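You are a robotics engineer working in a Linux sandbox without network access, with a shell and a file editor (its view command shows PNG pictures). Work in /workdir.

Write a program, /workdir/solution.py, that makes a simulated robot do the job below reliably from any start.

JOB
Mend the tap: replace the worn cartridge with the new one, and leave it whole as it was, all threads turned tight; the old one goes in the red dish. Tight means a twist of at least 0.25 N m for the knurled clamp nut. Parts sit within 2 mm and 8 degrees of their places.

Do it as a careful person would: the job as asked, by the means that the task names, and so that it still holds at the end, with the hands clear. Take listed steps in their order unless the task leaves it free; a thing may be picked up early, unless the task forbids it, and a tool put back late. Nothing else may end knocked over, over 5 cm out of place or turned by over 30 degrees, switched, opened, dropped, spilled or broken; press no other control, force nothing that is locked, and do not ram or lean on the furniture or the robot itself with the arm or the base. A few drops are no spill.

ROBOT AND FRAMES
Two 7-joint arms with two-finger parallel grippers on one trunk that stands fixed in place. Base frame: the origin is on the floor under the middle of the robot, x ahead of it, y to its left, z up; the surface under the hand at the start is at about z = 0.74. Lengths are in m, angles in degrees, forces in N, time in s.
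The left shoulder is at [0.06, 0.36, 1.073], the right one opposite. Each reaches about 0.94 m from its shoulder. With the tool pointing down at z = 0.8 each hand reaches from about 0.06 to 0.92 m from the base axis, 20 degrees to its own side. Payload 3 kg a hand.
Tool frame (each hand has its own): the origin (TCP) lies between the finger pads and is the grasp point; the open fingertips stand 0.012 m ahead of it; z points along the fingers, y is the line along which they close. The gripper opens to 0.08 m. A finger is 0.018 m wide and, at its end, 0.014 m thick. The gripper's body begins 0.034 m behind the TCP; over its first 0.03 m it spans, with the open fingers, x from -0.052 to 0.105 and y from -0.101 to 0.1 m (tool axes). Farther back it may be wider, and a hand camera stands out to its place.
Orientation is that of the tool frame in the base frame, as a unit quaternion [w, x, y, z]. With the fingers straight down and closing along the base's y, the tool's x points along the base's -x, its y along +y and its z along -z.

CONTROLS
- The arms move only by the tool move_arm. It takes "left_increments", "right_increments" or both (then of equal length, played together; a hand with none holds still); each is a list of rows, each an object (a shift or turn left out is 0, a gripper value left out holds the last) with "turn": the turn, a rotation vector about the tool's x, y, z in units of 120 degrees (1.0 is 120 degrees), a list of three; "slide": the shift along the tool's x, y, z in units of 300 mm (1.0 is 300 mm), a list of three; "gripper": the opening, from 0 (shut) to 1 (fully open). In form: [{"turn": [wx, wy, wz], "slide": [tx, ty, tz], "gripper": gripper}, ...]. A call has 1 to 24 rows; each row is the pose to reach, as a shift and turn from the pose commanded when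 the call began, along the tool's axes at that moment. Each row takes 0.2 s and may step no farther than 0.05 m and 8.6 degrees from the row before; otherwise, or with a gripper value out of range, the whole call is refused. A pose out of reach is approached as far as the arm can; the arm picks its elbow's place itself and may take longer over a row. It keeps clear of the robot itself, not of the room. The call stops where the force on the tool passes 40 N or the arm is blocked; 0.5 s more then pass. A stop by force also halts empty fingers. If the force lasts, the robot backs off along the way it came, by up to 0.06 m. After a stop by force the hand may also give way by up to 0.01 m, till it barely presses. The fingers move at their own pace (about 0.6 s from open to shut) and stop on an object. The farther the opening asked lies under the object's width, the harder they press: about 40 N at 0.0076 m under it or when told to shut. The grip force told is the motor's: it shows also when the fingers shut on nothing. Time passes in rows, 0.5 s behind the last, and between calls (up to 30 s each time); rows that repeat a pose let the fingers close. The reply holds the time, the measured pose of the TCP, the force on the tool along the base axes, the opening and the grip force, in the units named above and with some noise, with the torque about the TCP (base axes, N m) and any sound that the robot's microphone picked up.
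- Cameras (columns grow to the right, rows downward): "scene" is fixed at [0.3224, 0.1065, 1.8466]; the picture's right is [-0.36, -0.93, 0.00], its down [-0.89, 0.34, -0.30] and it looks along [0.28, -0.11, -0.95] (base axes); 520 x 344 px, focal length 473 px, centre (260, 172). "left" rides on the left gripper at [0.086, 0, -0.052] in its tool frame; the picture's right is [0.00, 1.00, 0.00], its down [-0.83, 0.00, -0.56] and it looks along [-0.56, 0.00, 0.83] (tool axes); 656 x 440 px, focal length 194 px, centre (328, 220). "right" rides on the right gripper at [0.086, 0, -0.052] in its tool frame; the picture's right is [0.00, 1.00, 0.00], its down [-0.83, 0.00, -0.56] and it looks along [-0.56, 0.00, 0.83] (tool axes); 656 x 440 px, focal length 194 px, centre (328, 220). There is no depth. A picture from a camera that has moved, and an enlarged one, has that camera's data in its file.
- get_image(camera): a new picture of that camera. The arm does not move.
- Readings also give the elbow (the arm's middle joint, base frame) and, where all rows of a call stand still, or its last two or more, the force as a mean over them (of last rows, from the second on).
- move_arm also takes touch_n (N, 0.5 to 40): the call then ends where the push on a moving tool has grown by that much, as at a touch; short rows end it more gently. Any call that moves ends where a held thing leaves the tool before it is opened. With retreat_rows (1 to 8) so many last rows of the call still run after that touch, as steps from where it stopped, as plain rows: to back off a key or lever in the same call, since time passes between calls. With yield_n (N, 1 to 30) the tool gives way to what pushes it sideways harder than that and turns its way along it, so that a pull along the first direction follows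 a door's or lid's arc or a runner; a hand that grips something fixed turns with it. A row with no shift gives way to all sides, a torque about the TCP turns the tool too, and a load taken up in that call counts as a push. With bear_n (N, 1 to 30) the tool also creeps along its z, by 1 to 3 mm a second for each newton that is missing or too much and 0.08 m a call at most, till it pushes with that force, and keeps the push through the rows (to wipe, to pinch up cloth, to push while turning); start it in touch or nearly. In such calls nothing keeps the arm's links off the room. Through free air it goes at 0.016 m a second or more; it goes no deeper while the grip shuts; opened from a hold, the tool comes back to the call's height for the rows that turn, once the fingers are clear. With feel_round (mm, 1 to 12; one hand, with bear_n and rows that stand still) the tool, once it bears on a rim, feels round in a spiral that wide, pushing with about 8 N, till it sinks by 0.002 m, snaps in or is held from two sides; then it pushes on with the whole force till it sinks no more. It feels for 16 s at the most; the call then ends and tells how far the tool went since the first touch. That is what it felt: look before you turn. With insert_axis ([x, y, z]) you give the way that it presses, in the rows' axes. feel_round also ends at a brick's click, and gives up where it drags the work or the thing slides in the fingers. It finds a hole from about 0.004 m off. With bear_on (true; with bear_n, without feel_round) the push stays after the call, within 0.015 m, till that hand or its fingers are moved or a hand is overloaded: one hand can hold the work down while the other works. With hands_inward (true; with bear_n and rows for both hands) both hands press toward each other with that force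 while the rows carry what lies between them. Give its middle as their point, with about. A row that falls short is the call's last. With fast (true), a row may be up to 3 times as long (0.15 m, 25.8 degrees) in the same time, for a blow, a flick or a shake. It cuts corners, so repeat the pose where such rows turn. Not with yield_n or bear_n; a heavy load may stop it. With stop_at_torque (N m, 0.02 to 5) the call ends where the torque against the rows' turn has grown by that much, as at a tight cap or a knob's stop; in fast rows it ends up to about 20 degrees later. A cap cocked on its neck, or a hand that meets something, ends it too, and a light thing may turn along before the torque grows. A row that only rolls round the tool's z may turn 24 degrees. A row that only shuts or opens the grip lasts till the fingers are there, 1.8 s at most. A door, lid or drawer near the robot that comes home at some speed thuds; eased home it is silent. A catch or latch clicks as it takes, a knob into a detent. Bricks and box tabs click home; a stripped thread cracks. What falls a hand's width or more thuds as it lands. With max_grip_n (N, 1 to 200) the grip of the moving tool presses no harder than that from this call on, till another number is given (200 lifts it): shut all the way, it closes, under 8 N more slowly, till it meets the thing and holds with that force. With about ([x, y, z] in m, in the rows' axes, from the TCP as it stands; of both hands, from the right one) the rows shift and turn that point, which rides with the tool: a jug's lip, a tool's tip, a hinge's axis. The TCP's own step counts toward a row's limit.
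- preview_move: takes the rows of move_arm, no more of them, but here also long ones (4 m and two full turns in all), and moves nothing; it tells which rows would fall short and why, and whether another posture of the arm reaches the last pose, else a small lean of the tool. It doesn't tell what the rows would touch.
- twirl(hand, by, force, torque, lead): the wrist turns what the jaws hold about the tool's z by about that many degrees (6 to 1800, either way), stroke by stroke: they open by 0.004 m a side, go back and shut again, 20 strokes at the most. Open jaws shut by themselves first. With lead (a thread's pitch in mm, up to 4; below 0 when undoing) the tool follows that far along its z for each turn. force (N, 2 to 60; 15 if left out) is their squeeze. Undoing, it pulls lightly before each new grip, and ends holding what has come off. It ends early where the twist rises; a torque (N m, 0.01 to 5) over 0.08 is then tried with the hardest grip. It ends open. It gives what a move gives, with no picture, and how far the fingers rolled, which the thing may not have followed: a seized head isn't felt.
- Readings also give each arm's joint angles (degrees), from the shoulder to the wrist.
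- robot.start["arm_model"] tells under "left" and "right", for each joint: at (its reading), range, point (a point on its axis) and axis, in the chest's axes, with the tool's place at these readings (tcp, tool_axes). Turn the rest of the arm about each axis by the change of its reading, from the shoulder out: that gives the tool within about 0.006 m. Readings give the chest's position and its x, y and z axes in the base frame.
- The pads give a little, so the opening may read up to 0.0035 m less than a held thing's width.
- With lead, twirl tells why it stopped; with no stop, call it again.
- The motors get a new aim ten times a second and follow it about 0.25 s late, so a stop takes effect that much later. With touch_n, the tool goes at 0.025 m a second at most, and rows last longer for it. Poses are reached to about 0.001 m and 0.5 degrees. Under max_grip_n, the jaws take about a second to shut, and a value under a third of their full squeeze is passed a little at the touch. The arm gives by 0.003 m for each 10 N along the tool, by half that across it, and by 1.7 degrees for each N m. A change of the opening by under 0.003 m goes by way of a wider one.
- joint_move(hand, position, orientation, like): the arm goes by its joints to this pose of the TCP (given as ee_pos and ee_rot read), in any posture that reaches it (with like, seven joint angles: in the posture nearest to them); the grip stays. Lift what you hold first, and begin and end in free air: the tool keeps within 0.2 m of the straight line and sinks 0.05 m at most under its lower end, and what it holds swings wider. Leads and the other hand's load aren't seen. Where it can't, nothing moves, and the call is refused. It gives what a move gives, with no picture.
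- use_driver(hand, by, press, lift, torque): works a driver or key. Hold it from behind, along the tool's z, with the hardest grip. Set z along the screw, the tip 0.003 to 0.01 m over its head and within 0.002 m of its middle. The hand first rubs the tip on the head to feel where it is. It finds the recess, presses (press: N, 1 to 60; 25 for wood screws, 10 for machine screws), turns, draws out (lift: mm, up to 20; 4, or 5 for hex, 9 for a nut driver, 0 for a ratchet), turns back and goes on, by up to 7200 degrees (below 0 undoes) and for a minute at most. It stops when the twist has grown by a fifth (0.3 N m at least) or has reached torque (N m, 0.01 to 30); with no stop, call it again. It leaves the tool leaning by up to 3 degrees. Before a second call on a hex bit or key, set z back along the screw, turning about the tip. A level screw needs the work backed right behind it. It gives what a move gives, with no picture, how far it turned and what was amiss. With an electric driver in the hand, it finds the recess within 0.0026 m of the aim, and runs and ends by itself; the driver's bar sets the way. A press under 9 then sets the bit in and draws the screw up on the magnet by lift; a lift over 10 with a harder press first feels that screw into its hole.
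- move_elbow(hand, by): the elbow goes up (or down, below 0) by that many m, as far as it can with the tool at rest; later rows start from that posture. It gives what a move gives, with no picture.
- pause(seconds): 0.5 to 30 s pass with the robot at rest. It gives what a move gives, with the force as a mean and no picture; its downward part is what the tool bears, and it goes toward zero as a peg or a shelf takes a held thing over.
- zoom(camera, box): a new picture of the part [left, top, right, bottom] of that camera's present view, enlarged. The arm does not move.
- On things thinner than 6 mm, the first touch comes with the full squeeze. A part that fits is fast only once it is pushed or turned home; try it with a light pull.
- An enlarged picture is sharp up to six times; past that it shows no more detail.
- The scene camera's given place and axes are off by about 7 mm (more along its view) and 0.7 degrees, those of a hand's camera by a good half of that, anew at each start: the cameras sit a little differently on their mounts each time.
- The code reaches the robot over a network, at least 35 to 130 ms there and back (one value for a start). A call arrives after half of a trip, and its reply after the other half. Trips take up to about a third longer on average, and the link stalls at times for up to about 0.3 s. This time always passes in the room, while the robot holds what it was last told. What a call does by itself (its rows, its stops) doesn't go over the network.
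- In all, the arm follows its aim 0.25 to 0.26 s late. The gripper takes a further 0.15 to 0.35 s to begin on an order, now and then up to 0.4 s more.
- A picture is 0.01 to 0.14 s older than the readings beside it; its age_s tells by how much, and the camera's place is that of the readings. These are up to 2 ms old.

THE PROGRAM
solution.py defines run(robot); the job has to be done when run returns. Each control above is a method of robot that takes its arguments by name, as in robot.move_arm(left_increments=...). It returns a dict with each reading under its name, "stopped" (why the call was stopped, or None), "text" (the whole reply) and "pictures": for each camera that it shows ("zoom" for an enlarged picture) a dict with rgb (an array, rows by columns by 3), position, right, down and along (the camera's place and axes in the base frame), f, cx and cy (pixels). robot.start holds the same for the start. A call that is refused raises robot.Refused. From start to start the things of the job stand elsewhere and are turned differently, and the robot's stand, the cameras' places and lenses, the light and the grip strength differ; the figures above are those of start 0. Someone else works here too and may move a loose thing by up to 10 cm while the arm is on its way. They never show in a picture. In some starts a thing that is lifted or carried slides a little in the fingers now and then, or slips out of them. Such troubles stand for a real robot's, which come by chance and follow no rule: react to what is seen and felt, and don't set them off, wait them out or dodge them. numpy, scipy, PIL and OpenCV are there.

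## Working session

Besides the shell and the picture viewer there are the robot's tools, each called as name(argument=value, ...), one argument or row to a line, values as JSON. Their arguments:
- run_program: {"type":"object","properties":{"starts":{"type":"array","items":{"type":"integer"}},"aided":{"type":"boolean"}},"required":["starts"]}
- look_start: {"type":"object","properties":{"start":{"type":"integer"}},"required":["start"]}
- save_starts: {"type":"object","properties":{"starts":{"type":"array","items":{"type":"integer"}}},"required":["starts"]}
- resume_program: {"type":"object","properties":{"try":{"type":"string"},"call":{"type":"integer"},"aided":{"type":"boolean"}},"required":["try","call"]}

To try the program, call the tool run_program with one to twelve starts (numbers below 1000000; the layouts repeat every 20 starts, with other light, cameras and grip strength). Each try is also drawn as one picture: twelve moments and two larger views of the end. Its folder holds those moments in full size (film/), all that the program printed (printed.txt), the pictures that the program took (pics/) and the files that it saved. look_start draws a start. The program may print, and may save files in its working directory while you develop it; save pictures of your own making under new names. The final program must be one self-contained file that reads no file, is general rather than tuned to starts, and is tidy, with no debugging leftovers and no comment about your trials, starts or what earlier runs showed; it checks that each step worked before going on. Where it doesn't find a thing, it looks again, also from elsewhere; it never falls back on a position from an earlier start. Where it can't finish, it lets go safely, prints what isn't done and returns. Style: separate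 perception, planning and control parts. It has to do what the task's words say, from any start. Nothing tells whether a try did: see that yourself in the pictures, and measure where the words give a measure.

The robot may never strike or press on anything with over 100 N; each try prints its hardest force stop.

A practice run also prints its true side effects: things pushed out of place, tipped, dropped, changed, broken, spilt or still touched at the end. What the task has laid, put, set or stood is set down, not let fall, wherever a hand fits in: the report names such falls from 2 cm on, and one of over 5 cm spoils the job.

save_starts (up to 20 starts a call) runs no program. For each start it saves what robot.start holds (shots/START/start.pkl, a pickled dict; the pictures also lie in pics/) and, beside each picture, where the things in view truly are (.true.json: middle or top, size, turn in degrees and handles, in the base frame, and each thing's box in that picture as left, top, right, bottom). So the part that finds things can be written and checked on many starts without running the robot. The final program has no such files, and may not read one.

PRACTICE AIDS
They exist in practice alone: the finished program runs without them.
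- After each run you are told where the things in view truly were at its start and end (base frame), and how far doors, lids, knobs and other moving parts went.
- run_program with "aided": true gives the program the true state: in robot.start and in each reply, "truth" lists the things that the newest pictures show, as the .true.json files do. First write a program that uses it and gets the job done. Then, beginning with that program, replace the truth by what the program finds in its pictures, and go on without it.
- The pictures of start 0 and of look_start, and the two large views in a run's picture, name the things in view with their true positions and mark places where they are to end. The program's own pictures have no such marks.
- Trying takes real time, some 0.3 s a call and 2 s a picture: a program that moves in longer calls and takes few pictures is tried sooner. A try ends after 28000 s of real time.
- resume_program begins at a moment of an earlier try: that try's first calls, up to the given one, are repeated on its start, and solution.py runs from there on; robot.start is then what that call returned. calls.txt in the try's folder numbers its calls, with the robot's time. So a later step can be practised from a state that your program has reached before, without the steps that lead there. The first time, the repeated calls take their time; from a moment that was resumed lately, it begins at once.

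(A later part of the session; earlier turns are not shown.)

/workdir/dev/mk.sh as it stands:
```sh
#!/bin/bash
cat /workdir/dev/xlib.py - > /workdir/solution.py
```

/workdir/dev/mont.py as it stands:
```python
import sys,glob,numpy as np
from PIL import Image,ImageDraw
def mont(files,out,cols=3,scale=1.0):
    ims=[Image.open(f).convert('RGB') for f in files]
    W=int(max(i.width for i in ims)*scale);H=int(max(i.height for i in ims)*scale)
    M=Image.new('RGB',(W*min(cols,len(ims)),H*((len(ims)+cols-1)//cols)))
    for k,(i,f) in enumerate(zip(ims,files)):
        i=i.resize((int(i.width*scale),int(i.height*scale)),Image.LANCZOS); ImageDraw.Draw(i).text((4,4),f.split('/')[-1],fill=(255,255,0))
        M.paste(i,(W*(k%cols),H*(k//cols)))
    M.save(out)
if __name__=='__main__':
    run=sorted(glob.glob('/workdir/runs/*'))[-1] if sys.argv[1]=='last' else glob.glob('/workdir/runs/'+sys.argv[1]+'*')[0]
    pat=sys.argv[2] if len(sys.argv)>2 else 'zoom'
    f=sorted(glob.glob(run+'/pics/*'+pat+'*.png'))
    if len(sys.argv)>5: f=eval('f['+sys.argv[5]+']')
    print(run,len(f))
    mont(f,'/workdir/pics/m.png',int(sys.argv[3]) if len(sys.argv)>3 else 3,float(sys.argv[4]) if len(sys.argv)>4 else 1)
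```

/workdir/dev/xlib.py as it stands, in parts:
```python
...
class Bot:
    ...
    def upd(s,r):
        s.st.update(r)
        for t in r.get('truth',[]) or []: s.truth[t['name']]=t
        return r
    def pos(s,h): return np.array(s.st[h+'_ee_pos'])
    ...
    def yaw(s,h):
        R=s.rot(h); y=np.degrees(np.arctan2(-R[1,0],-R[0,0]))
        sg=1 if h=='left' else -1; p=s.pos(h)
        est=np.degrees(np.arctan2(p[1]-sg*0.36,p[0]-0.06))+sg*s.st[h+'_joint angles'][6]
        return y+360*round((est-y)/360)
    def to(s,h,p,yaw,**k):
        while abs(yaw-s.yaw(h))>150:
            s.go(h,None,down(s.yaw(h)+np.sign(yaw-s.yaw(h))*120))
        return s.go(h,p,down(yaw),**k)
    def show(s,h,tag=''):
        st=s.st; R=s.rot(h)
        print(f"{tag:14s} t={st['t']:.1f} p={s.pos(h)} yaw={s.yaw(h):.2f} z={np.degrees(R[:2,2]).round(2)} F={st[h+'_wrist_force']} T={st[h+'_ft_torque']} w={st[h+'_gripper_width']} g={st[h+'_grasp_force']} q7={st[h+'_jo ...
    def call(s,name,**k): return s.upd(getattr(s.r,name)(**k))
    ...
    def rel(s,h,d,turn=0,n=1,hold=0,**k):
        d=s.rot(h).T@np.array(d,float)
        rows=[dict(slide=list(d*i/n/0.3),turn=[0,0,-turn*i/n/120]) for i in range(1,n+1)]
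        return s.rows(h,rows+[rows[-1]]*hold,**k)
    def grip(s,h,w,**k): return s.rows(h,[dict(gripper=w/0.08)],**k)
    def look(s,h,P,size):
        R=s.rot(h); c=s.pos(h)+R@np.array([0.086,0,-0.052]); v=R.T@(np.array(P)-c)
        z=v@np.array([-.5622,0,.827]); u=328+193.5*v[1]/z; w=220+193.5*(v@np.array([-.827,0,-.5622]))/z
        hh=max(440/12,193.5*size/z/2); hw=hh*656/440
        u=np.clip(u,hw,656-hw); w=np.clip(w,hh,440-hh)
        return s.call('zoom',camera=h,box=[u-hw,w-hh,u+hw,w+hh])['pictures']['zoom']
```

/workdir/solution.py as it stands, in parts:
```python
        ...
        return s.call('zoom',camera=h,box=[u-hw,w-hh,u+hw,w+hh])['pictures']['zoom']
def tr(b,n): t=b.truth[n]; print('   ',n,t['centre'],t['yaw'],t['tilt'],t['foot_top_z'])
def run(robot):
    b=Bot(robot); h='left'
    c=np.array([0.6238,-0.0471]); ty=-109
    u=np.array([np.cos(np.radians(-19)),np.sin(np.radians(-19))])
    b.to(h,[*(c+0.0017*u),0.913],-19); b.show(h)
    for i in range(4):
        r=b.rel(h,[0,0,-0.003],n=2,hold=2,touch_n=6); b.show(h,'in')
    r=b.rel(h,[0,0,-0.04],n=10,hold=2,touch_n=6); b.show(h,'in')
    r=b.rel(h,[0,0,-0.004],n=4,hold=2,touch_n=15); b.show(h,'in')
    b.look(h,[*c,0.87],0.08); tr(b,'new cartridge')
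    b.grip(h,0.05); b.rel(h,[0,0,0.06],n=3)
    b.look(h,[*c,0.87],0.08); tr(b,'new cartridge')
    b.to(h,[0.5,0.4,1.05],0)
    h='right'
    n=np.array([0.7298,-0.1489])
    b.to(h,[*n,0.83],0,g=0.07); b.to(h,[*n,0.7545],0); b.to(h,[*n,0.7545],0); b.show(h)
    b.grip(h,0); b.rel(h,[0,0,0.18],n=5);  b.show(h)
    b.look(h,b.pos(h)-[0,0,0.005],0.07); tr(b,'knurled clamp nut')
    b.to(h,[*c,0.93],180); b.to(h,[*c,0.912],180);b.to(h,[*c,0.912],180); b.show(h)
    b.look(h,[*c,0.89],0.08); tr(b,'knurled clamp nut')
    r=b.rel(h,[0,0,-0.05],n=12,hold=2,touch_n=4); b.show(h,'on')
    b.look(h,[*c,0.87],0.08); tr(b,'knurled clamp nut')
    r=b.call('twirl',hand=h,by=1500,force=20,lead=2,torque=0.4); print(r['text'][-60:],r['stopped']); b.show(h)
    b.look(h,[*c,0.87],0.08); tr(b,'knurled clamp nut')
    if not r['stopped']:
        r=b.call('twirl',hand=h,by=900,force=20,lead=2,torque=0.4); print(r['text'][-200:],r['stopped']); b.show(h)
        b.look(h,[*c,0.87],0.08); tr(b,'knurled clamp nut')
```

View /workdir/pics/m.png

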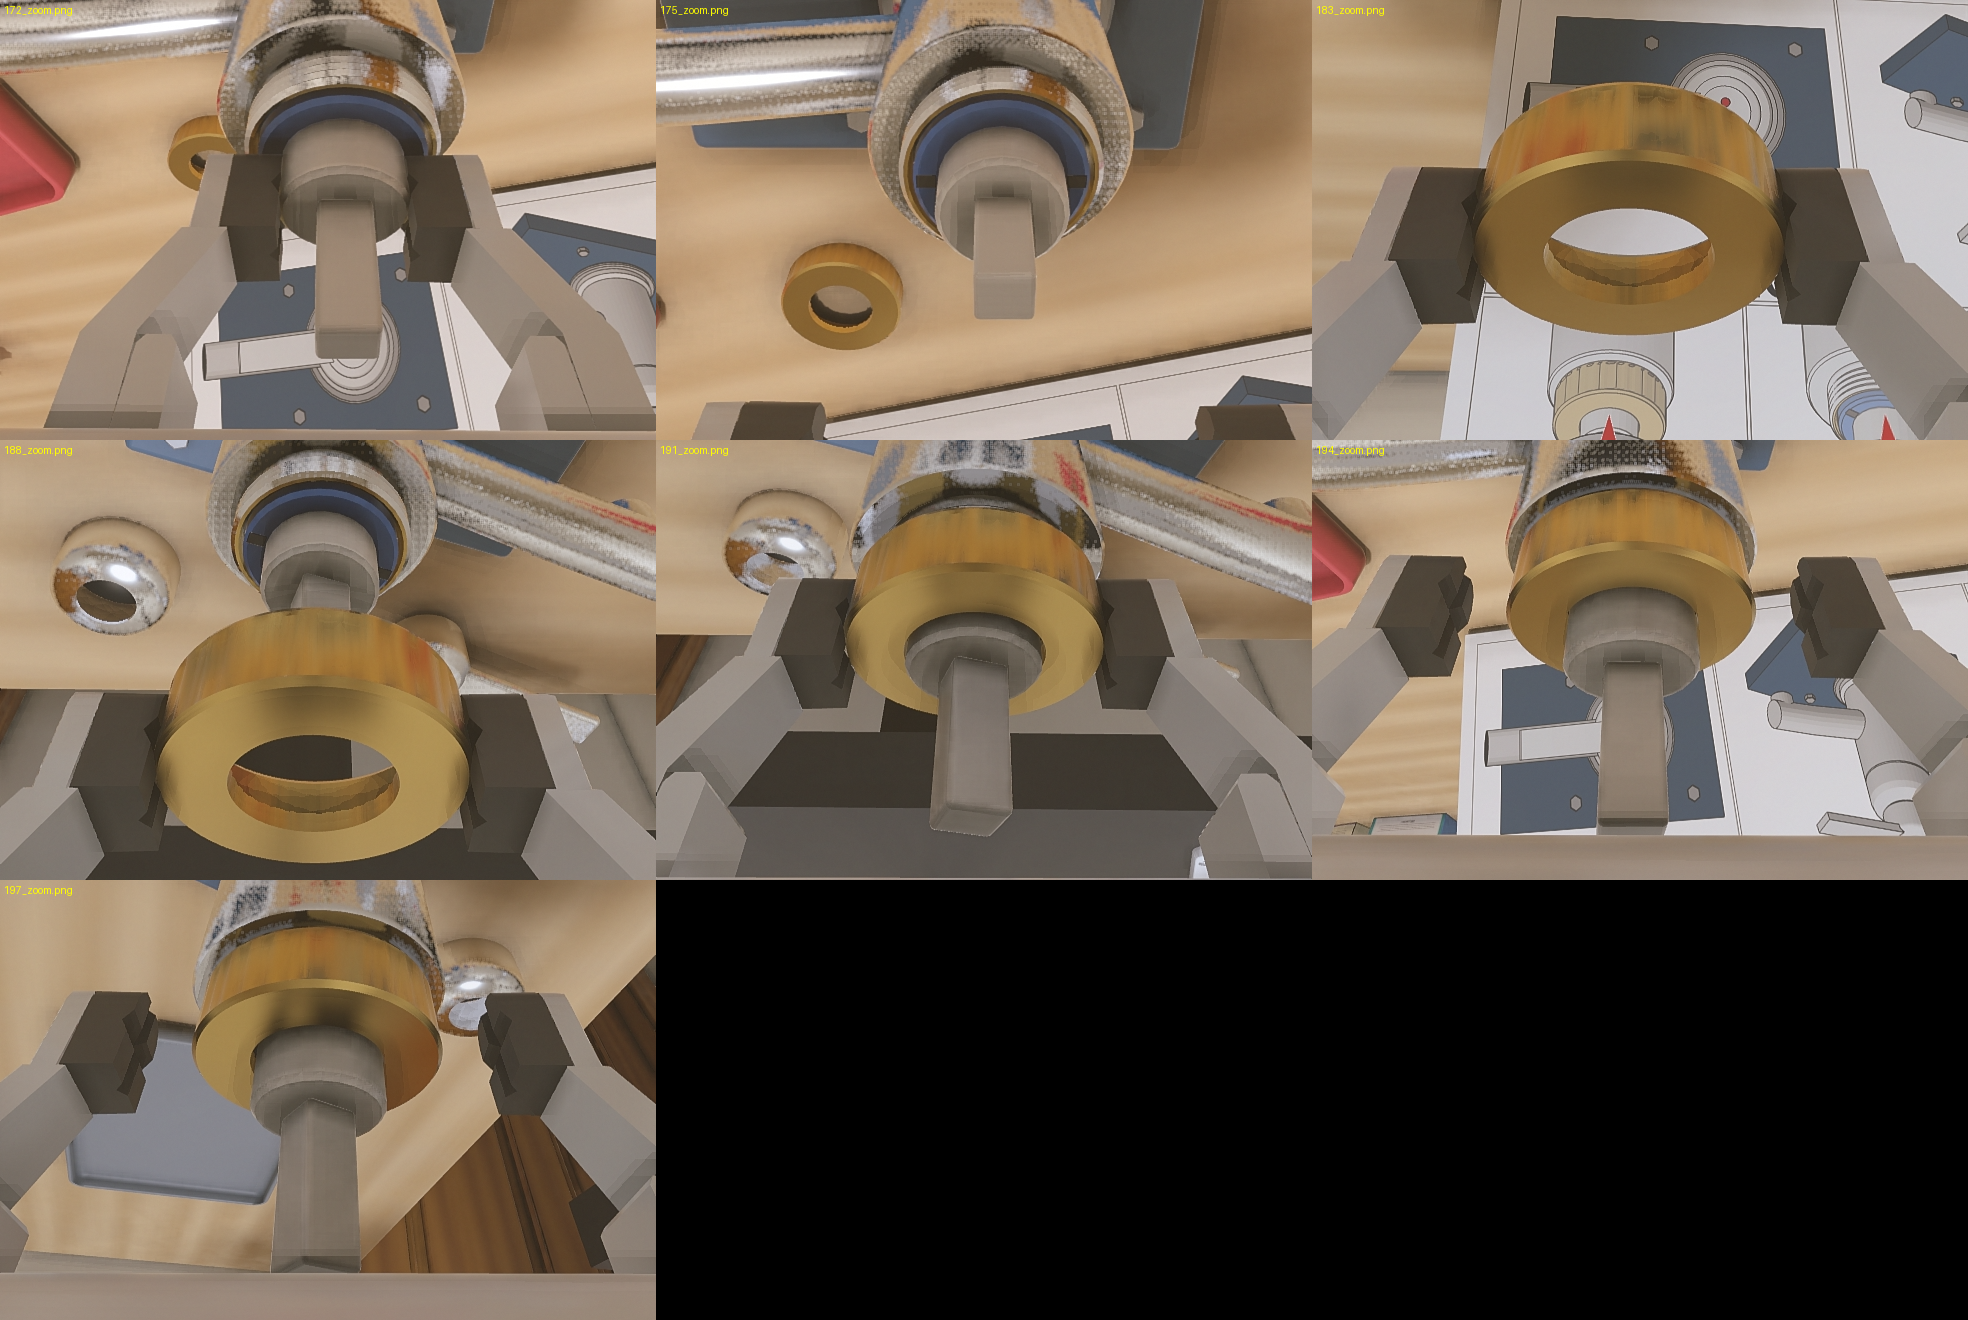

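```bash
cd /workdir; cat runs/010*/calls.txt | tail -1; dev/mk.sh <<'E'
def tr(b,n): t=b.truth[n]; print('   ',n,t['centre'],t['yaw'],t['tilt'],t['foot_top_z'])
def run(robot):
    b=Bot(robot); h='right'
    c=np.array([0.6240,-0.0471]); ty=-109
    b.to(h,[*c,0.862],100); b.to(h,[*c,0.862],100); b.grip(h,0,max_grip_n=200); b.show(h)
    for i in range(7):
        r=b.rel(h,[0,0,0],turn=0.4,n=1,hold=2); b.show(h,'undo')
    for i in range(14):
        r=b.rel(h,[0,0,0],turn=-1,n=1,hold=2); b.show(h,'tighten')
        if abs(b.st['right_ft_torque'][2])>0.6: break
    b.look(h,[*c,0.87],0.08); tr(b,'knurled clamp nut'); tr(b,'mixer tap')
    b.grip(h,0.075); b.to(h,[*c,0.94],0)
    n=np.array([0.5195,0.0495])
    b.to(h,[*n,0.94],0,g=0.08); b.to(h,[*n,0.79],0); b.to(h,[*n,0.7555],0); b.to(h,[*n,0.7555],0); b.show(h)
    b.grip(h,0); b.rel(h,[0,0,0.18],n=5);  b.show(h)
    b.look(h,b.pos(h),0.07); tr(b,'chrome dome cover')
    b.to(h,[*c,0.93],0); b.to(h,[*c,0.915],0); b.show(h)
    r=b.rel(h,[0,0,-0.06],n=12,hold=2,touch_n=4); b.show(h,'on')
    for i in range(6):
        r=b.rel(h,[0,0,-0.0015],n=1,hold=2); b.show(h,'push'); print([k for k in r if 'left' not in k and 'right' not in k], r.get('sound'), r['text'][-100:].replace('\n',' | '))
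        if b.st['right_wrist_force'][2]>22: break
    b.look(h,[*c,0.87],0.08); tr(b,'chrome dome cover')
    b.grip(h,0.075); b.to(h,[*c,0.94],0)
    n=np.array([0.4699,-0.1003])
    b.to(h,[*n,0.94],71); b.to(h,[*n,0.79],71); b.to(h,[*n,0.7565],71); b.to(h,[*n,0.7565],71); b.show(h)
    b.grip(h,0); b.rel(h,[0,0,0.18],n=5);  b.show(h)
    b.look(h,b.pos(h),0.07); tr(b,'tap lever')
    b.to(h,[*c,0.93],71); b.to(h,[*c,0.915],71); b.show(h)
    r=b.rel(h,[0,0,-0.04],n=12,hold=2,touch_n=4); b.show(h,'on')
    for i in range(6):
        r=b.rel(h,[0,0,-0.0015],n=1,hold=2); b.show(h,'push'); print(r['text'][-100:].replace('\n',' | '))
        if b.st['right_wrist_force'][2]>18: break
    b.look(h,[*c,0.89],0.08); tr(b,'tap lever')
    b.grip(h,0.075); b.to(h,[*c,0.98],71)
E
```

```text
160 422.5 s zoom
```

resume_program(
  try="010_start0",
  call=160,
  aided=true,
)

```text
start 0: the program ran to its end; ended at 477 s after 53 calls; force stops 0; side effects: none; picture: runs/011_start0/film.png
truly, at the start (base frame, m): mixer tap middle [0.615, -0.073, 0.798], turned -109.0 degrees; new cartridge middle [0.51, 0.344, 0.777], turned -99.0 degrees; chrome dome cover middle [0.624, -0.047, 0.859], turned -109.0 degrees; tap lever middle [0.613, -0.08, 0.892], turned -109.0 degrees; mixer scrap top [0.663, -0.288, 0.744], turned -88.0 degrees; red dish middle [0.663, -0.288, 0.751], turned -88.0 degrees; grey parts tray middle [0.655, 0.255, 0.746], turned -90.0 degrees
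truly, at the end (base frame, m): mixer tap middle [0.615, -0.073, 0.798], turned -109.0 degrees; new cartridge middle [0.624, -0.047, 0.856], turned -109.0 degrees; chrome dome cover middle [0.624, -0.047, 0.859], turned -109.0 degrees; knurled clamp nut middle [0.624, -0.047, 0.855], turned -120.0 degrees; tap lever middle [0.52, -0.203, 0.758], turned -95.0 degrees; worn cartridge middle [0.661, -0.288, 0.78], turned 179.0 degrees; mixer scrap top [0.663, -0.288, 0.744], turned -88.0 degrees; tap leaflet middle [0.91, -0.007, 0.873], turned -93.0 degrees; red dish middle [0.663, -0.288, 0.751], turned -88.0 degrees; grey parts tray middle [0.655, 0.255, 0.746], turned -90.0 degrees
ar: 1, the hardest at 40 N
    chrome dome cover [0.625, -0.047, 0.864] -109.0 2 [0.851, 0.878]
               t=459.2 p=[ 0.4693 -0.1009  0.7563] yaw=71.45 z=[-0.19 -0.13] F=[-0.6, 0.1, -0.8] T=[-0.01, 0.02, 0.01] w=0.0754 g=0.0 q7=-33.9 stop=None
               t=462.7 p=[ 0.4695 -0.1011  0.9367] yaw=71.29 z=[ 0.29 -0.21] F=[0.9, 0.5, 0.1] T=[0.0, 0.02, -0.02] w=0.0 g=30.7 q7=-38.4 stop=None
    tap lever [0.52, -0.203, 0.758] -95.0 0 [0.74, 0.776]
               t=465.2 p=[ 0.623  -0.0475  0.9151] yaw=70.78 z=[ 0.13 -0.19] F=[0.5, -0.5, -0.4] T=[-0.06, -0.03, -0.05] w=0.0 g=31.6 q7=-40.0 stop=None
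on             t=466.9 p=[ 0.6242 -0.0479  0.9053] yaw=70.78 z=[ 0.29 -0.21] F=[0.2, -0.4, -0.4] T=[-0.02, -0.01, 0.03] w=0.0 g=30.8 q7=-40.0 stop=stopped in row 5 (right hand): the force on the tool changed by as much as was asked; the commanded pose now lies on the row's line, as far along as the tool got
push           t=468.1 p=[ 0.6242 -0.0478  0.9053] yaw=70.78 z=[ 0.29 -0.21] F=[0.6, -0.2, 3.6] T=[-0.01, 0.0, -0.02] w=0.0 g=30.7 q7=-40.0 stop=None
xes: [[1.0, 0.0, 0.0001], [0.0, 1.0, 0.0], [-0.0001, 0.0, 1.0]] | stops so far: 1, the hardest at 40 N
push           t=469.3 p=[ 0.6242 -0.0478  0.9053] yaw=70.78 z=[ 0.23 -0.12] F=[-2.0, -0.4, 6.7] T=[0.0, 0.04, -0.02] w=0.0 g=30.7 q7=-40.0 stop=None
xes: [[1.0, 0.0, 0.0002], [0.0, 1.0, 0.0], [-0.0002, 0.0, 1.0]] | stops so far: 1, the hardest at 40 N
push           t=470.6 p=[ 0.6242 -0.0478  0.9053] yaw=70.78 z=[ 0.23 -0.12] F=[-2.7, -1.4, 7.4] T=[-0.02, 0.07, -0.03] w=0.0 g=31.0 q7=-40.0 stop=None
xes: [[1.0, 0.0, 0.0002], [0.0, 1.0, 0.0], [-0.0002, 0.0, 1.0]] | stops so far: 1, the hardest at 40 N
push           t=471.8 p=[ 0.6242 -0.0478  0.9053] yaw=70.78 z=[ 0.23 -0.12] F=[-3.8, -2.4, 11.8] T=[-0.03, 0.05, 0.02] w=0.0 g=30.9 q7=-40.0 stop=None
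xes: [[1.0, 0.0, 0.0004], [0.0, 1.0, 0.0], [-0.0004, 0.0, 1.0]] | stops so far: 1, the hardest at 40 N
push           t=473.0 p=[ 0.6242 -0.0478  0.9053] yaw=70.78 z=[ 0.23 -0.12] F=[-3.8, -2.5, 14.5] T=[-0.06, 0.1, -0.01] w=0.0 g=31.0 q7=-40.0 stop=None
1.0, 0.0, 0.0004], [0.0, 1.0, 0.0001], [-0.0004, -0.0001, 1.0]] | stops so far: 1, the hardest at 40 N
push           t=474.2 p=[ 0.6242 -0.0478  0.9052] yaw=70.78 z=[ 0.39 -0.15] F=[-6.0, -3.2, 17.3] T=[-0.02, 0.09, 0.0] w=0.0 g=31.2 q7=-40.0 stop=None
1.0, 0.0, 0.0005], [0.0, 1.0, 0.0001], [-0.0005, -0.0001, 1.0]] | stops so far: 1, the hardest at 40 N
    tap lever [0.52, -0.203, 0.758] -95.0 0 [0.74, 0.776]
```

```bash
cd /workdir; cut -c1-190 $(ls -d runs/* | tail -1)/printed.txt | head -48; python3 dev/mont.py last 'zoom' 3 1 1:
```

```text
               t=414.2 p=[ 0.6239 -0.0465  0.8625] yaw=99.90 z=[-0.18  0.15] F=[1.1, 0.6, -0.2] T=[-0.04, -0.24, -0.08] w=0.0476 g=39.1 q7=-64.6 stop=None
undo           t=415.5 p=[ 0.6239 -0.0466  0.8625] yaw=100.23 z=[-0.18  0.15] F=[0.8, 0.1, -0.2] T=[0.02, 0.41, 0.14] w=0.0476 g=40.0 q7=-64.8 stop=None
undo           t=416.7 p=[ 0.6239 -0.0466  0.8625] yaw=100.55 z=[-0.1   0.23] F=[2.1, -0.1, -0.6] T=[0.01, 0.35, 0.13] w=0.0474 g=39.5 q7=-65.0 stop=None
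undo           t=418.1 p=[ 0.6239 -0.0467  0.8625] yaw=100.80 z=[-0.07 -0.09] F=[1.0, -0.2, -0.3] T=[-0.01, 0.29, 0.0] w=0.0474 g=39.9 q7=-65.1 stop=None
undo           t=419.3 p=[ 0.6239 -0.0468  0.8625] yaw=101.20 z=[ 0. -0.] F=[-0.7, -0.1, -0.3] T=[0.01, -0.41, 0.17] w=0.0475 g=39.3 q7=-65.5 stop=None
undo           t=420.5 p=[ 0.624  -0.0469  0.8625] yaw=101.70 z=[ 0. -0.] F=[-0.4, -0.5, 2.1] T=[-0.03, 0.36, 0.28] w=0.0475 g=38.4 q7=-66.0 stop=None
undo           t=421.7 p=[ 0.624  -0.047   0.8625] yaw=102.18 z=[ 0. -0.] F=[-0.8, -0.1, -0.2] T=[0.01, -0.37, 0.22] w=0.0474 g=38.4 q7=-66.4 stop=None
undo           t=423.0 p=[ 0.6238 -0.047   0.8628] yaw=102.59 z=[ 0. -0.] F=[1.8, -0.1, -0.3] T=[0.0, -0.02, 0.04] w=0.0472 g=38.4 q7=-66.8 stop=None
tighten        t=424.2 p=[ 0.6238 -0.047   0.8628] yaw=102.34 z=[ 0. -0.] F=[0.2, -0.9, 1.4] T=[-0.02, 0.4, 0.41] w=0.0472 g=37.8 q7=-66.6 stop=None
tighten        t=425.4 p=[ 0.6238 -0.0469  0.8627] yaw=101.45 z=[ 0. -0.] F=[-0.4, -0.9, 1.7] T=[0.02, 0.37, 0.62] w=0.0472 g=38.1 q7=-65.6 stop=None
    knurled clamp nut [0.624, -0.047, 0.855] -120.0 0 [0.848, 0.862]
    mixer tap [0.615, -0.073, 0.798] -109.0 0 [0.74, 0.857]
               t=434.6 p=[0.52   0.0494 0.7551] yaw=0.23 z=[0.11 0.  ] F=[-0.8, -0.1, -1.3] T=[-0.02, 0.02, 0.03] w=0.0798 g=0.0 q7=41.5 stop=None
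               t=437.9 p=[0.5195 0.0491 0.9349] yaw=0.23 z=[ 0.   -0.11] F=[-0.5, -0.9, -0.7] T=[-0.01, 0.03, 0.02] w=0.0551 g=39.7 q7=41.6 stop=None
    chrome dome cover [0.52, 0.049, 0.933] -109.0 0 [0.92, 0.945]
               t=440.3 p=[ 0.6246 -0.0471  0.9153] yaw=-0.23 z=[0. 0.] F=[0.1, -0.2, -0.3] T=[-0.02, -0.01, 0.01] w=0.0551 g=39.6 q7=28.1 stop=None
on             t=442.9 p=[ 0.6243 -0.0472  0.8743] yaw=-0.23 z=[-0.11 -0.11] F=[0.2, -0.2, 0.0] T=[-0.01, 0.01, -0.01] w=0.0551 g=40.3 q7=28.1 stop=stopped in row 10 (right hand): the force 
push           t=444.2 p=[ 0.6244 -0.047   0.8732] yaw=-0.23 z=[-0.12 -0.23] F=[-1.1, -2.0, 0.3] T=[-0.02, 0.01, 0.03] w=0.0551 g=39.3 q7=28.1 stop=None
['stopped', 'text', 't', 'chest position', 'chest axes', 'stops so far', 'truth', 'pictures'] None xes: [[1.0, 0.0, 0.0], [0.0, 1.0, 0.0001], [0.0, -0.0001, 1.0]] | stops so far: 1, the hard
push           t=445.5 p=[ 0.6244 -0.0471  0.8723] yaw=-0.23 z=[-0.12 -0.23] F=[-1.3, -3.3, 0.8] T=[-0.05, 0.04, -0.03] w=0.0551 g=40.0 q7=28.1 stop=None
['stopped', 'text', 't', 'chest position', 'chest axes', 'stops so far', 'truth', 'pictures'] None 1.0, 0.0, 0.0001], [0.0, 1.0, 0.0001], [-0.0001, -0.0001, 1.0]] | stops so far: 1, the hard
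push           t=446.8 p=[ 0.6245 -0.0471  0.8709] yaw=-0.23 z=[-0.12 -0.23] F=[-2.6, -2.4, 0.1] T=[-0.08, 0.03, 0.0] w=0.0551 g=39.9 q7=28.1 stop=None
['stopped', 'text', 't', 'chest position', 'chest axes', 'stops so far', 'truth', 'pictures'] None 1.0, 0.0, 0.0001], [0.0, 1.0, 0.0001], [-0.0001, -0.0001, 1.0]] | stops so far: 1, the hard
push           t=448.0 p=[ 0.6245 -0.0471  0.8693] yaw=-0.23 z=[-0.12 -0.23] F=[-2.6, -2.4, 1.0] T=[-0.06, 0.04, -0.03] w=0.0551 g=39.9 q7=28.1 stop=None
['stopped', 'text', 't', 'chest position', 'chest axes', 'stops so far', 'truth', 'pictures'] None 1.0, 0.0, 0.0001], [0.0, 1.0, 0.0001], [-0.0001, -0.0001, 1.0]] | stops so far: 1, the hard
push           t=449.2 p=[ 0.6242 -0.0473  0.868 ] yaw=-0.23 z=[-0.12 -0.23] F=[-1.9, -2.7, 1.2] T=[-0.04, 0.07, 0.02] w=0.0551 g=39.7 q7=28.1 stop=None
['stopped', 'text', 't', 'chest position', 'chest axes', 'stops so far', 'truth', 'pictures'] None 1.0, 0.0, 0.0001], [0.0, 1.0, 0.0001], [-0.0001, -0.0001, 1.0]] | stops so far: 1, the hard
push           t=450.5 p=[ 0.6243 -0.0471  0.8669] yaw=-0.23 z=[-0.12 -0.23] F=[-3.0, -2.5, 1.4] T=[-0.01, 0.04, 0.0] w=0.0551 g=39.7 q7=28.1 stop=None
['stopped', 'text', 't', 'chest position', 'chest axes', 'stops so far', 'truth', 'pictures'] None 1.0, 0.0, 0.0001], [0.0, 1.0, 0.0001], [-0.0001, -0.0001, 1.0]] | stops so far: 1, the hard
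    chrome dome cover [0.625, -0.047, 0.864] -109.0 2 [0.851, 0.878]
               t=459.2 p=[ 0.4693 -0.1009  0.7563] yaw=71.45 z=[-0.19 -0.13] F=[-0.6, 0.1, -0.8] T=[-0.01, 0.02, 0.01] w=0.0754 g=0.0 q7=-33.9 stop=None
               t=462.7 p=[ 0.4695 -0.1011  0.9367] yaw=71.29 z=[ 0.29 -0.21] F=[0.9, 0.5, 0.1] T=[0.0, 0.02, -0.02] w=0.0 g=30.7 q7=-38.4 stop=None
    tap lever [0.52, -0.203, 0.758] -95.0 0 [0.74, 0.776]
               t=465.2 p=[ 0.623  -0.0475  0.9151] yaw=70.78 z=[ 0.13 -0.19] F=[0.5, -0.5, -0.4] T=[-0.06, -0.03, -0.05] w=0.0 g=31.6 q7=-40.0 stop=None
on             t=466.9 p=[ 0.6242 -0.0479  0.9053] yaw=70.78 z=[ 0.29 -0.21] F=[0.2, -0.4, -0.4] T=[-0.02, -0.01, 0.03] w=0.0 g=30.8 q7=-40.0 stop=stopped in row 5 (right hand): the force on
push           t=468.1 p=[ 0.6242 -0.0478  0.9053] yaw=70.78 z=[ 0.29 -0.21] F=[0.6, -0.2, 3.6] T=[-0.01, 0.0, -0.02] w=0.0 g=30.7 q7=-40.0 stop=None
xes: [[1.0, 0.0, 0.0001], [0.0, 1.0, 0.0], [-0.0001, 0.0, 1.0]] | stops so far: 1, the hardest at 40 N
push           t=469.3 p=[ 0.6242 -0.0478  0.9053] yaw=70.78 z=[ 0.23 -0.12] F=[-2.0, -0.4, 6.7] T=[0.0, 0.04, -0.02] w=0.0 g=30.7 q7=-40.0 stop=None
xes: [[1.0, 0.0, 0.0002], [0.0, 1.0, 0.0], [-0.0002, 0.0, 1.0]] | stops so far: 1, the hardest at 40 N
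push           t=470.6 p=[ 0.6242 -0.0478  0.9053] yaw=70.78 z=[ 0.23 -0.12] F=[-2.7, -1.4, 7.4] T=[-0.02, 0.07, -0.03] w=0.0 g=31.0 q7=-40.0 stop=None
xes: [[1.0, 0.0, 0.0002], [0.0, 1.0, 0.0], [-0.0002, 0.0, 1.0]] | stops so far: 1, the hardest at 40 N
push           t=471.8 p=[ 0.6242 -0.0478  0.9053] yaw=70.78 z=[ 0.23 -0.12] F=[-3.8, -2.4, 11.8] T=[-0.03, 0.05, 0.02] w=0.0 g=30.9 q7=-40.0 stop=None
xes: [[1.0, 0.0, 0.0004], [0.0, 1.0, 0.0], [-0.0004, 0.0, 1.0]] | stops so far: 1, the hardest at 40 N
push           t=473.0 p=[ 0.6242 -0.0478  0.9053] yaw=70.78 z=[ 0.23 -0.12] F=[-3.8, -2.5, 14.5] T=[-0.06, 0.1, -0.01] w=0.0 g=31.0 q7=-40.0 stop=None
1.0, 0.0, 0.0004], [0.0, 1.0, 0.0001], [-0.0004, -0.0001, 1.0]] | stops so far: 1, the hardest at 40 N
push           t=474.2 p=[ 0.6242 -0.0478  0.9052] yaw=70.78 z=[ 0.39 -0.15] F=[-6.0, -3.2, 17.3] T=[-0.02, 0.09, 0.0] w=0.0 g=31.2 q7=-40.0 stop=None
1.0, 0.0, 0.0005], [0.0, 1.0, 0.0001], [-0.0005, -0.0001, 1.0]] | stops so far: 1, the hardest at 40 N
    tap lever [0.52, -0.203, 0.758] -95.0 0 [0.74, 0.776]
/workdir/runs/011_start0 5
```

View /workdir/pics/m.png

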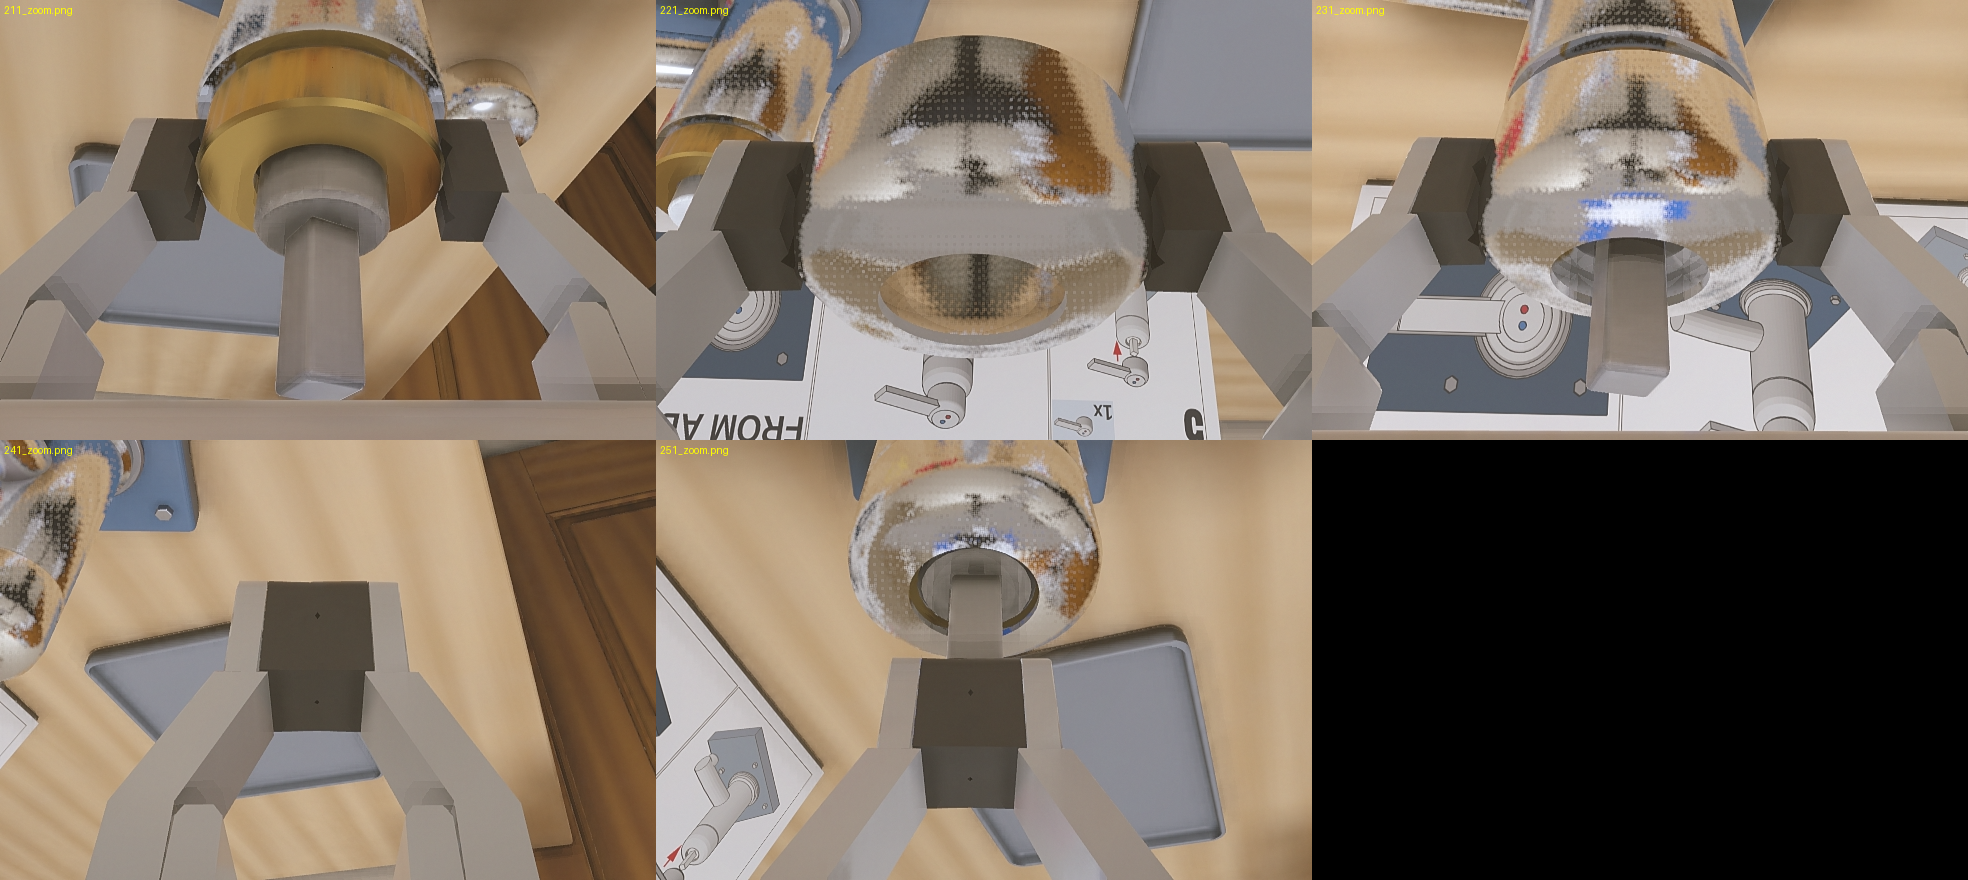

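```bash
cd /workdir; python3 - <<'E'
s=open('/workdir/dev/xlib.py').read()
s=s.replace("stop={st.get('stopped')}\")","stop={str(st.get('stopped'))[:60]} {s.snd}\")").replace("        s.st.update(r)\n","        s.st.update(r); s.snd={k:v for k,v in r.items() if 'sound' in k or 'heard' in k or 'mean t' in k} or ''\n")
s+='''def tr(b,n): t=b.truth[n]; print('   ',n,t['centre'],t['yaw'],t['tilt'],t['foot_top_z'])
'''
open('/workdir/dev/xlib.py','w').write(s)
E
dev/mk.sh <<'E'
def run(robot):
    b=Bot(robot); h='right'
    c=np.array([0.6240,-0.0471]); ty=-109
    b.to(h,[*c,0.862],100); b.to(h,[*c,0.862],100); b.grip(h,0,max_grip_n=200); b.show(h)
    r=b.call('pause',seconds=1); print(r['text'][-500:])
    for tq in (0.1,0.2,0.3,0.4,0.5):
        r=b.rel(h,[0,0,0],turn=12,n=24,stop_at_torque=tq); b.show(h,f'undo{tq}')
        b.call('get_image',camera=h); tr(b,'knurled clamp nut'); tr(b,'mixer tap')
        if not r['stopped']: break
        b.grip(h,0.06); b.to(h,[*c,0.862],100);b.grip(h,0)
    for tq in (0.1,0.2,0.3,0.4,0.5,0.6,0.8):
        r=b.rel(h,[0,0,0],turn=-24,n=24,stop_at_torque=tq); b.show(h,f'tight{tq}')
        T=[b.call('pause',seconds=0.5)['right_ft_torque'][2] for i in range(5)]; print(T)
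        b.call('get_image',camera=h); tr(b,'knurled clamp nut'); tr(b,'mixer tap')
        b.grip(h,0.06); b.to(h,[*c,0.862],100);b.grip(h,0)
E
```

```text
(no output)
```

resume_program(
  try="010_start0",
  call=160,
  aided=true,
)

```text
start 0: the program ran to its end; ended at 528 s after 96 calls; force stops 0; side effects: mixer nut is still touched; picture: runs/012_start0/film.png
truly, at the start (base frame, m): mixer tap middle [0.615, -0.073, 0.798], turned -109.0 degrees; new cartridge middle [0.51, 0.344, 0.777], turned -99.0 degrees; chrome dome cover middle [0.624, -0.047, 0.859], turned -109.0 degrees; tap lever middle [0.613, -0.08, 0.892], turned -109.0 degrees; mixer scrap top [0.663, -0.288, 0.744], turned -88.0 degrees; red dish middle [0.663, -0.288, 0.751], turned -88.0 degrees; grey parts tray middle [0.655, 0.255, 0.746], turned -90.0 degrees
truly, at the end (base frame, m): mixer tap middle [0.615, -0.073, 0.798], turned -109.0 degrees; new cartridge middle [0.624, -0.047, 0.856], turned -109.0 degrees; chrome dome cover middle [0.52, 0.05, 0.752], turned -109.0 degrees; knurled clamp nut middle [0.624, -0.047, 0.855], turned -123.0 degrees; tap lever middle [0.459, -0.133, 0.758], turned -109.0 degrees; worn cartridge middle [0.661, -0.288, 0.78], turned 179.0 degrees; mixer scrap top [0.663, -0.288, 0.744], turned -88.0 degrees; red dish middle [0.663, -0.288, 0.751], turned -88.0 degrees; tap leaflet middle [0.91, -0.007, 0.873], turned -93.0 degrees; grey parts tray middle [0.655, 0.255, 0.746], turned -90.0 degrees
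0.2] T=[-0.27, 0.41, -0.2] w=0.0468 g=36.7 q7=-74.7 stop=stopped in row 2 (right hand): the torque grew by the amount 
[-0.2, 0.1, 0.19, 0.14, 0.01]
    knurled clamp nut [0.624, -0.047, 0.855] -113.0 0 [0.848, 0.862]
    mixer tap [0.615, -0.073, 0.798] -109.0 0 [0.74, 0.857]
tight0.2       t=464.1 p=[ 0.6241 -0.0473  0.8616] yaw=97.29 z=[-0.01  0.16] F=[-1.3, 0.8, 0.6] T=[0.02, -0.4, 0.05] w=0.0479 g=39.0 q7=-61.8 stop=stopped in row 4 (right hand): the torque grew by the amount 
[0.2, -0.03, -0.13, -0.1, 0.06]
    knurled clamp nut [0.624, -0.047, 0.855] -116.0 0 [0.848, 0.862]
    mixer tap [0.615, -0.073, 0.798] -109.0 0 [0.74, 0.857]
tight0.3       t=475.4 p=[ 0.6241 -0.0473  0.8619] yaw=97.87 z=[-0.01  0.16] F=[-1.7, -0.1, 0.4] T=[0.01, -0.4, 0.13] w=0.0481 g=40.2 q7=-62.2 stop=stopped in row 4 (right hand): the torque grew by the amount 
[-0.11, 0.32, 0.36, 0.12, 0.14]
    knurled clamp nut [0.624, -0.047, 0.855] -118.0 0 [0.848, 0.862]
    mixer tap [0.615, -0.073, 0.798] -109.0 0 [0.74, 0.857]
tight0.4       t=486.1 p=[ 0.6241 -0.0475  0.8618] yaw=98.92 z=[-0.09  0.07] F=[-1.4, -1.4, 2.0] T=[0.01, 0.34, 0.25] w=0.0478 g=39.9 q7=-63.2 stop=stopped in row 3 (right hand): the torque grew by the amount 
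[0.3, 0.41, 0.27, 0.43, 0.44]
    knurled clamp nut [0.624, -0.047, 0.855] -119.0 0 [0.848, 0.862]
    mixer tap [0.615, -0.073, 0.798] -109.0 0 [0.74, 0.857]
tight0.5       t=496.9 p=[ 0.6241 -0.0475  0.8619] yaw=100.14 z=[-0.01  0.16] F=[-1.4, -0.9, 1.1] T=[-0.03, -0.16, 0.0] w=0.0472 g=39.5 q7=-64.2 stop=stopped in row 3 (right hand): the torque grew by the amount 
[0.1, 0.42, 0.45, 0.48, 0.57]
    knurled clamp nut [0.624, -0.047, 0.855] -121.0 0 [0.848, 0.862]
    mixer tap [0.615, -0.073, 0.798] -109.0 0 [0.74, 0.857]
tight0.6       t=507.4 p=[ 0.6242 -0.0476  0.862 ] yaw=99.82 z=[-0.09  0.07] F=[1.1, 0.0, 0.5] T=[0.03, -0.02, 0.02] w=0.0473 g=39.7 q7=-64.0 stop=stopped in row 3 (right hand): the torque grew by the amount 
[0.26, 0.25, 0.43, 0.32, 0.14]
    knurled clamp nut [0.624, -0.047, 0.855] -122.0 0 [0.848, 0.862]
    mixer tap [0.615, -0.073, 0.798] -109.0 0 [0.74, 0.857]
tight0.8       t=518.4 p=[ 0.6241 -0.0474  0.862 ] yaw=100.14 z=[0.16 0.01] F=[-0.1, -0.5, -0.8] T=[-0.03, -0.26, 0.17] w=0.0471 g=39.8 q7=-64.2 stop=stopped in row 3 (right hand): the torque grew by the amount 
[0.38, 0.17, 0.32, 0.55, 0.24]
    knurled clamp nut [0.624, -0.047, 0.855] -123.0 0 [0.848, 0.862]
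    mixer tap [0.615, -0.073, 0.798] -109.0 0 [0.74, 0.857]
```

```bash
cd /workdir; cut -c1-230 $(ls -d runs/* | tail -1)/printed.txt | head -30
```

```text
               t=414.2 p=[ 0.624  -0.0467  0.8624] yaw=99.90 z=[-0.18  0.15] F=[0.2, -0.7, -0.1] T=[0.02, -0.43, 0.13] w=0.0477 g=40.0 q7=-64.6 stop=None 
, 1.3985]
right_ee_pos: [0.624, -0.0467, 0.8624]
right_ee_rot: [0.0, 0.767, -0.642, -0.002]
right_wrist_force: [-1.6, -2.3, 2.4]
right_mean force: [-0.22, -0.41, 0.54]
right_ft_torque: [0.01, 0.36, 0.41]
right_gripper_width: 0.0477
right_grasp_force: 39.9
right_joint angles: [16.7, 32.8, 13.3, 105.4, -10.1, 43.1, -64.7]
right_elbow: [0.2826, -0.2708, 1.2954]
chest position: [-0.0, -0.0002, 1.073]
chest axes: [[1.0, 0.0, 0.0], [0.0, 1.0, 0.0], [0.0, 0.0, 1.0]]
stops so far: 1, the hardest at 40 N
undo0.1        t=417.1 p=[ 0.6239 -0.0466  0.8624] yaw=100.87 z=[-0.18  0.15] F=[-0.9, 0.3, 0.4] T=[0.0, -0.44, 0.29] w=0.0474 g=39.3 q7=-65.5 stop=stopped in row 4 (right hand): the torque grew by the amount 
    knurled clamp nut [0.624, -0.047, 0.855] -119.0 0 [0.848, 0.862]
    mixer tap [0.615, -0.073, 0.798] -109.0 0 [0.74, 0.857]
undo0.2        t=424.7 p=[ 0.6239 -0.0469  0.8624] yaw=105.69 z=[-0.16 -0.02] F=[-1.9, -0.4, 1.8] T=[-0.05, 0.49, 0.24] w=0.047 g=36.8 q7=-69.6 stop=stopped in row 14 (right hand): the torque grew by the amoun 
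    knurled clamp nut [0.624, -0.047, 0.855] -118.0 0 [0.848, 0.862]
    mixer tap [0.615, -0.073, 0.798] -109.0 0 [0.74, 0.857]
undo0.3        t=432.7 p=[ 0.624  -0.0477  0.8624] yaw=105.53 z=[-0.02  0.16] F=[-0.6, -1.3, 1.6] T=[-0.03, 0.59, 0.15] w=0.0467 g=36.5 q7=-69.4 stop=stopped in row 14 (right hand): the torque grew by the amoun 
    knurled clamp nut [0.624, -0.047, 0.855] -118.0 0 [0.848, 0.862]
    mixer tap [0.615, -0.073, 0.798] -109.0 0 [0.74, 0.857]
undo0.4        t=440.7 p=[ 0.624  -0.0476  0.8622] yaw=106.10 z=[-0.02  0.16] F=[0.8, 1.0, 0.4] T=[0.1, -0.55, 0.01] w=0.0468 g=36.5 q7=-69.9 stop=stopped in row 15 (right hand): the torque grew by the amoun 
    knurled clamp nut [0.624, -0.047, 0.855] -118.0 0 [0.848, 0.862]
    mixer tap [0.615, -0.073, 0.798] -109.0 0 [0.74, 0.857]
undo0.5        t=451.3 p=[ 0.6241 -0.0474  0.8621] yaw=111.76 z=[-0.16 -0.03] F=[-3.6, -2.3, 2.5] T=[0.15, -0.13, -0.02] w=0.0468 g=36.6 q7=-74.9 stop=None 
    knurled clamp nut [0.624, -0.047, 0.855] -113.0 0 [0.848, 0.862]
    mixer tap [0.615, -0.073, 0.798] -109.0 0 [0.74, 0.857]
tight0.1       t=452.4 p=[ 0.6241 -0.0474  0.8621] yaw=111.51 z=[-0.06 -0.09] F=[2.1, 1.5, -0.2] T=[-0.27, 0.41, -0.2] w=0.0468 g=36.7 q7=-74.7 stop=stopped in row 2 (right hand): the torque grew by the amount 
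```

```bash
cd /workdir; grep -n "" runs/005*/calls.txt | sed -n '50,58p'; dev/mk.sh <<'E'
def samp(b,h,n=8):
    T=np.array([b.call('pause',seconds=0.5)[h+'_ft_torque'] for i in range(n)])
    return f"Tz {T[:,2].mean():.3f}+-{T[:,2].std():.3f} Ty sd {T[:,:2].std():.3f}"
def run(robot):
    b=Bot(robot); h='right'
    c=np.array([0.6240,-0.0471]); ty=-109
    for g in (10,20,30,200):
      for z in (0.860,0.864):
        b.grip(h,0.06); b.to(h,[*c,z],0); b.to(h,[*c,z],0); b.grip(h,0,max_grip_n=g); b.show(h,f'g{g}'); print(samp(b,h))
    b.grip(h,0.06); b.to(h,[*c,0.861],0); b.to(h,[*c,0.861],0); b.grip(h,0,max_grip_n=20)
    for i in range(14):
        r=b.rel(h,[0,0,0],turn=-1.5,n=1,hold=1); s=samp(b,h,4)
        b.call('get_image',camera=h); print('tight',round(b.yaw(h),2),s,b.st['right_gripper_width'],b.truth['knurled clamp nut']['yaw'],b.truth['mixer tap']['yaw'])
    for i in range(16):
        r=b.rel(h,[0,0,0],turn=1.5,n=1,hold=1); s=samp(b,h,4)
        b.call('get_image',camera=h); print('undo',round(b.yaw(h),2),s,b.st['right_gripper_width'],b.truth['knurled clamp nut']['yaw'],b.truth['mixer tap']['yaw'])
E
```

```text
50:50 67.3 s move_arm
51:51 68.8 s move_arm
52:52 72.1 s move_arm
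53:53 73.0 s move_arm
54:54 73.1 s zoom
55:55 74.8 s move_arm
56:56 76.0 s move_arm
57:57 77.3 s move_arm
58:58 78.5 s move_arm
```

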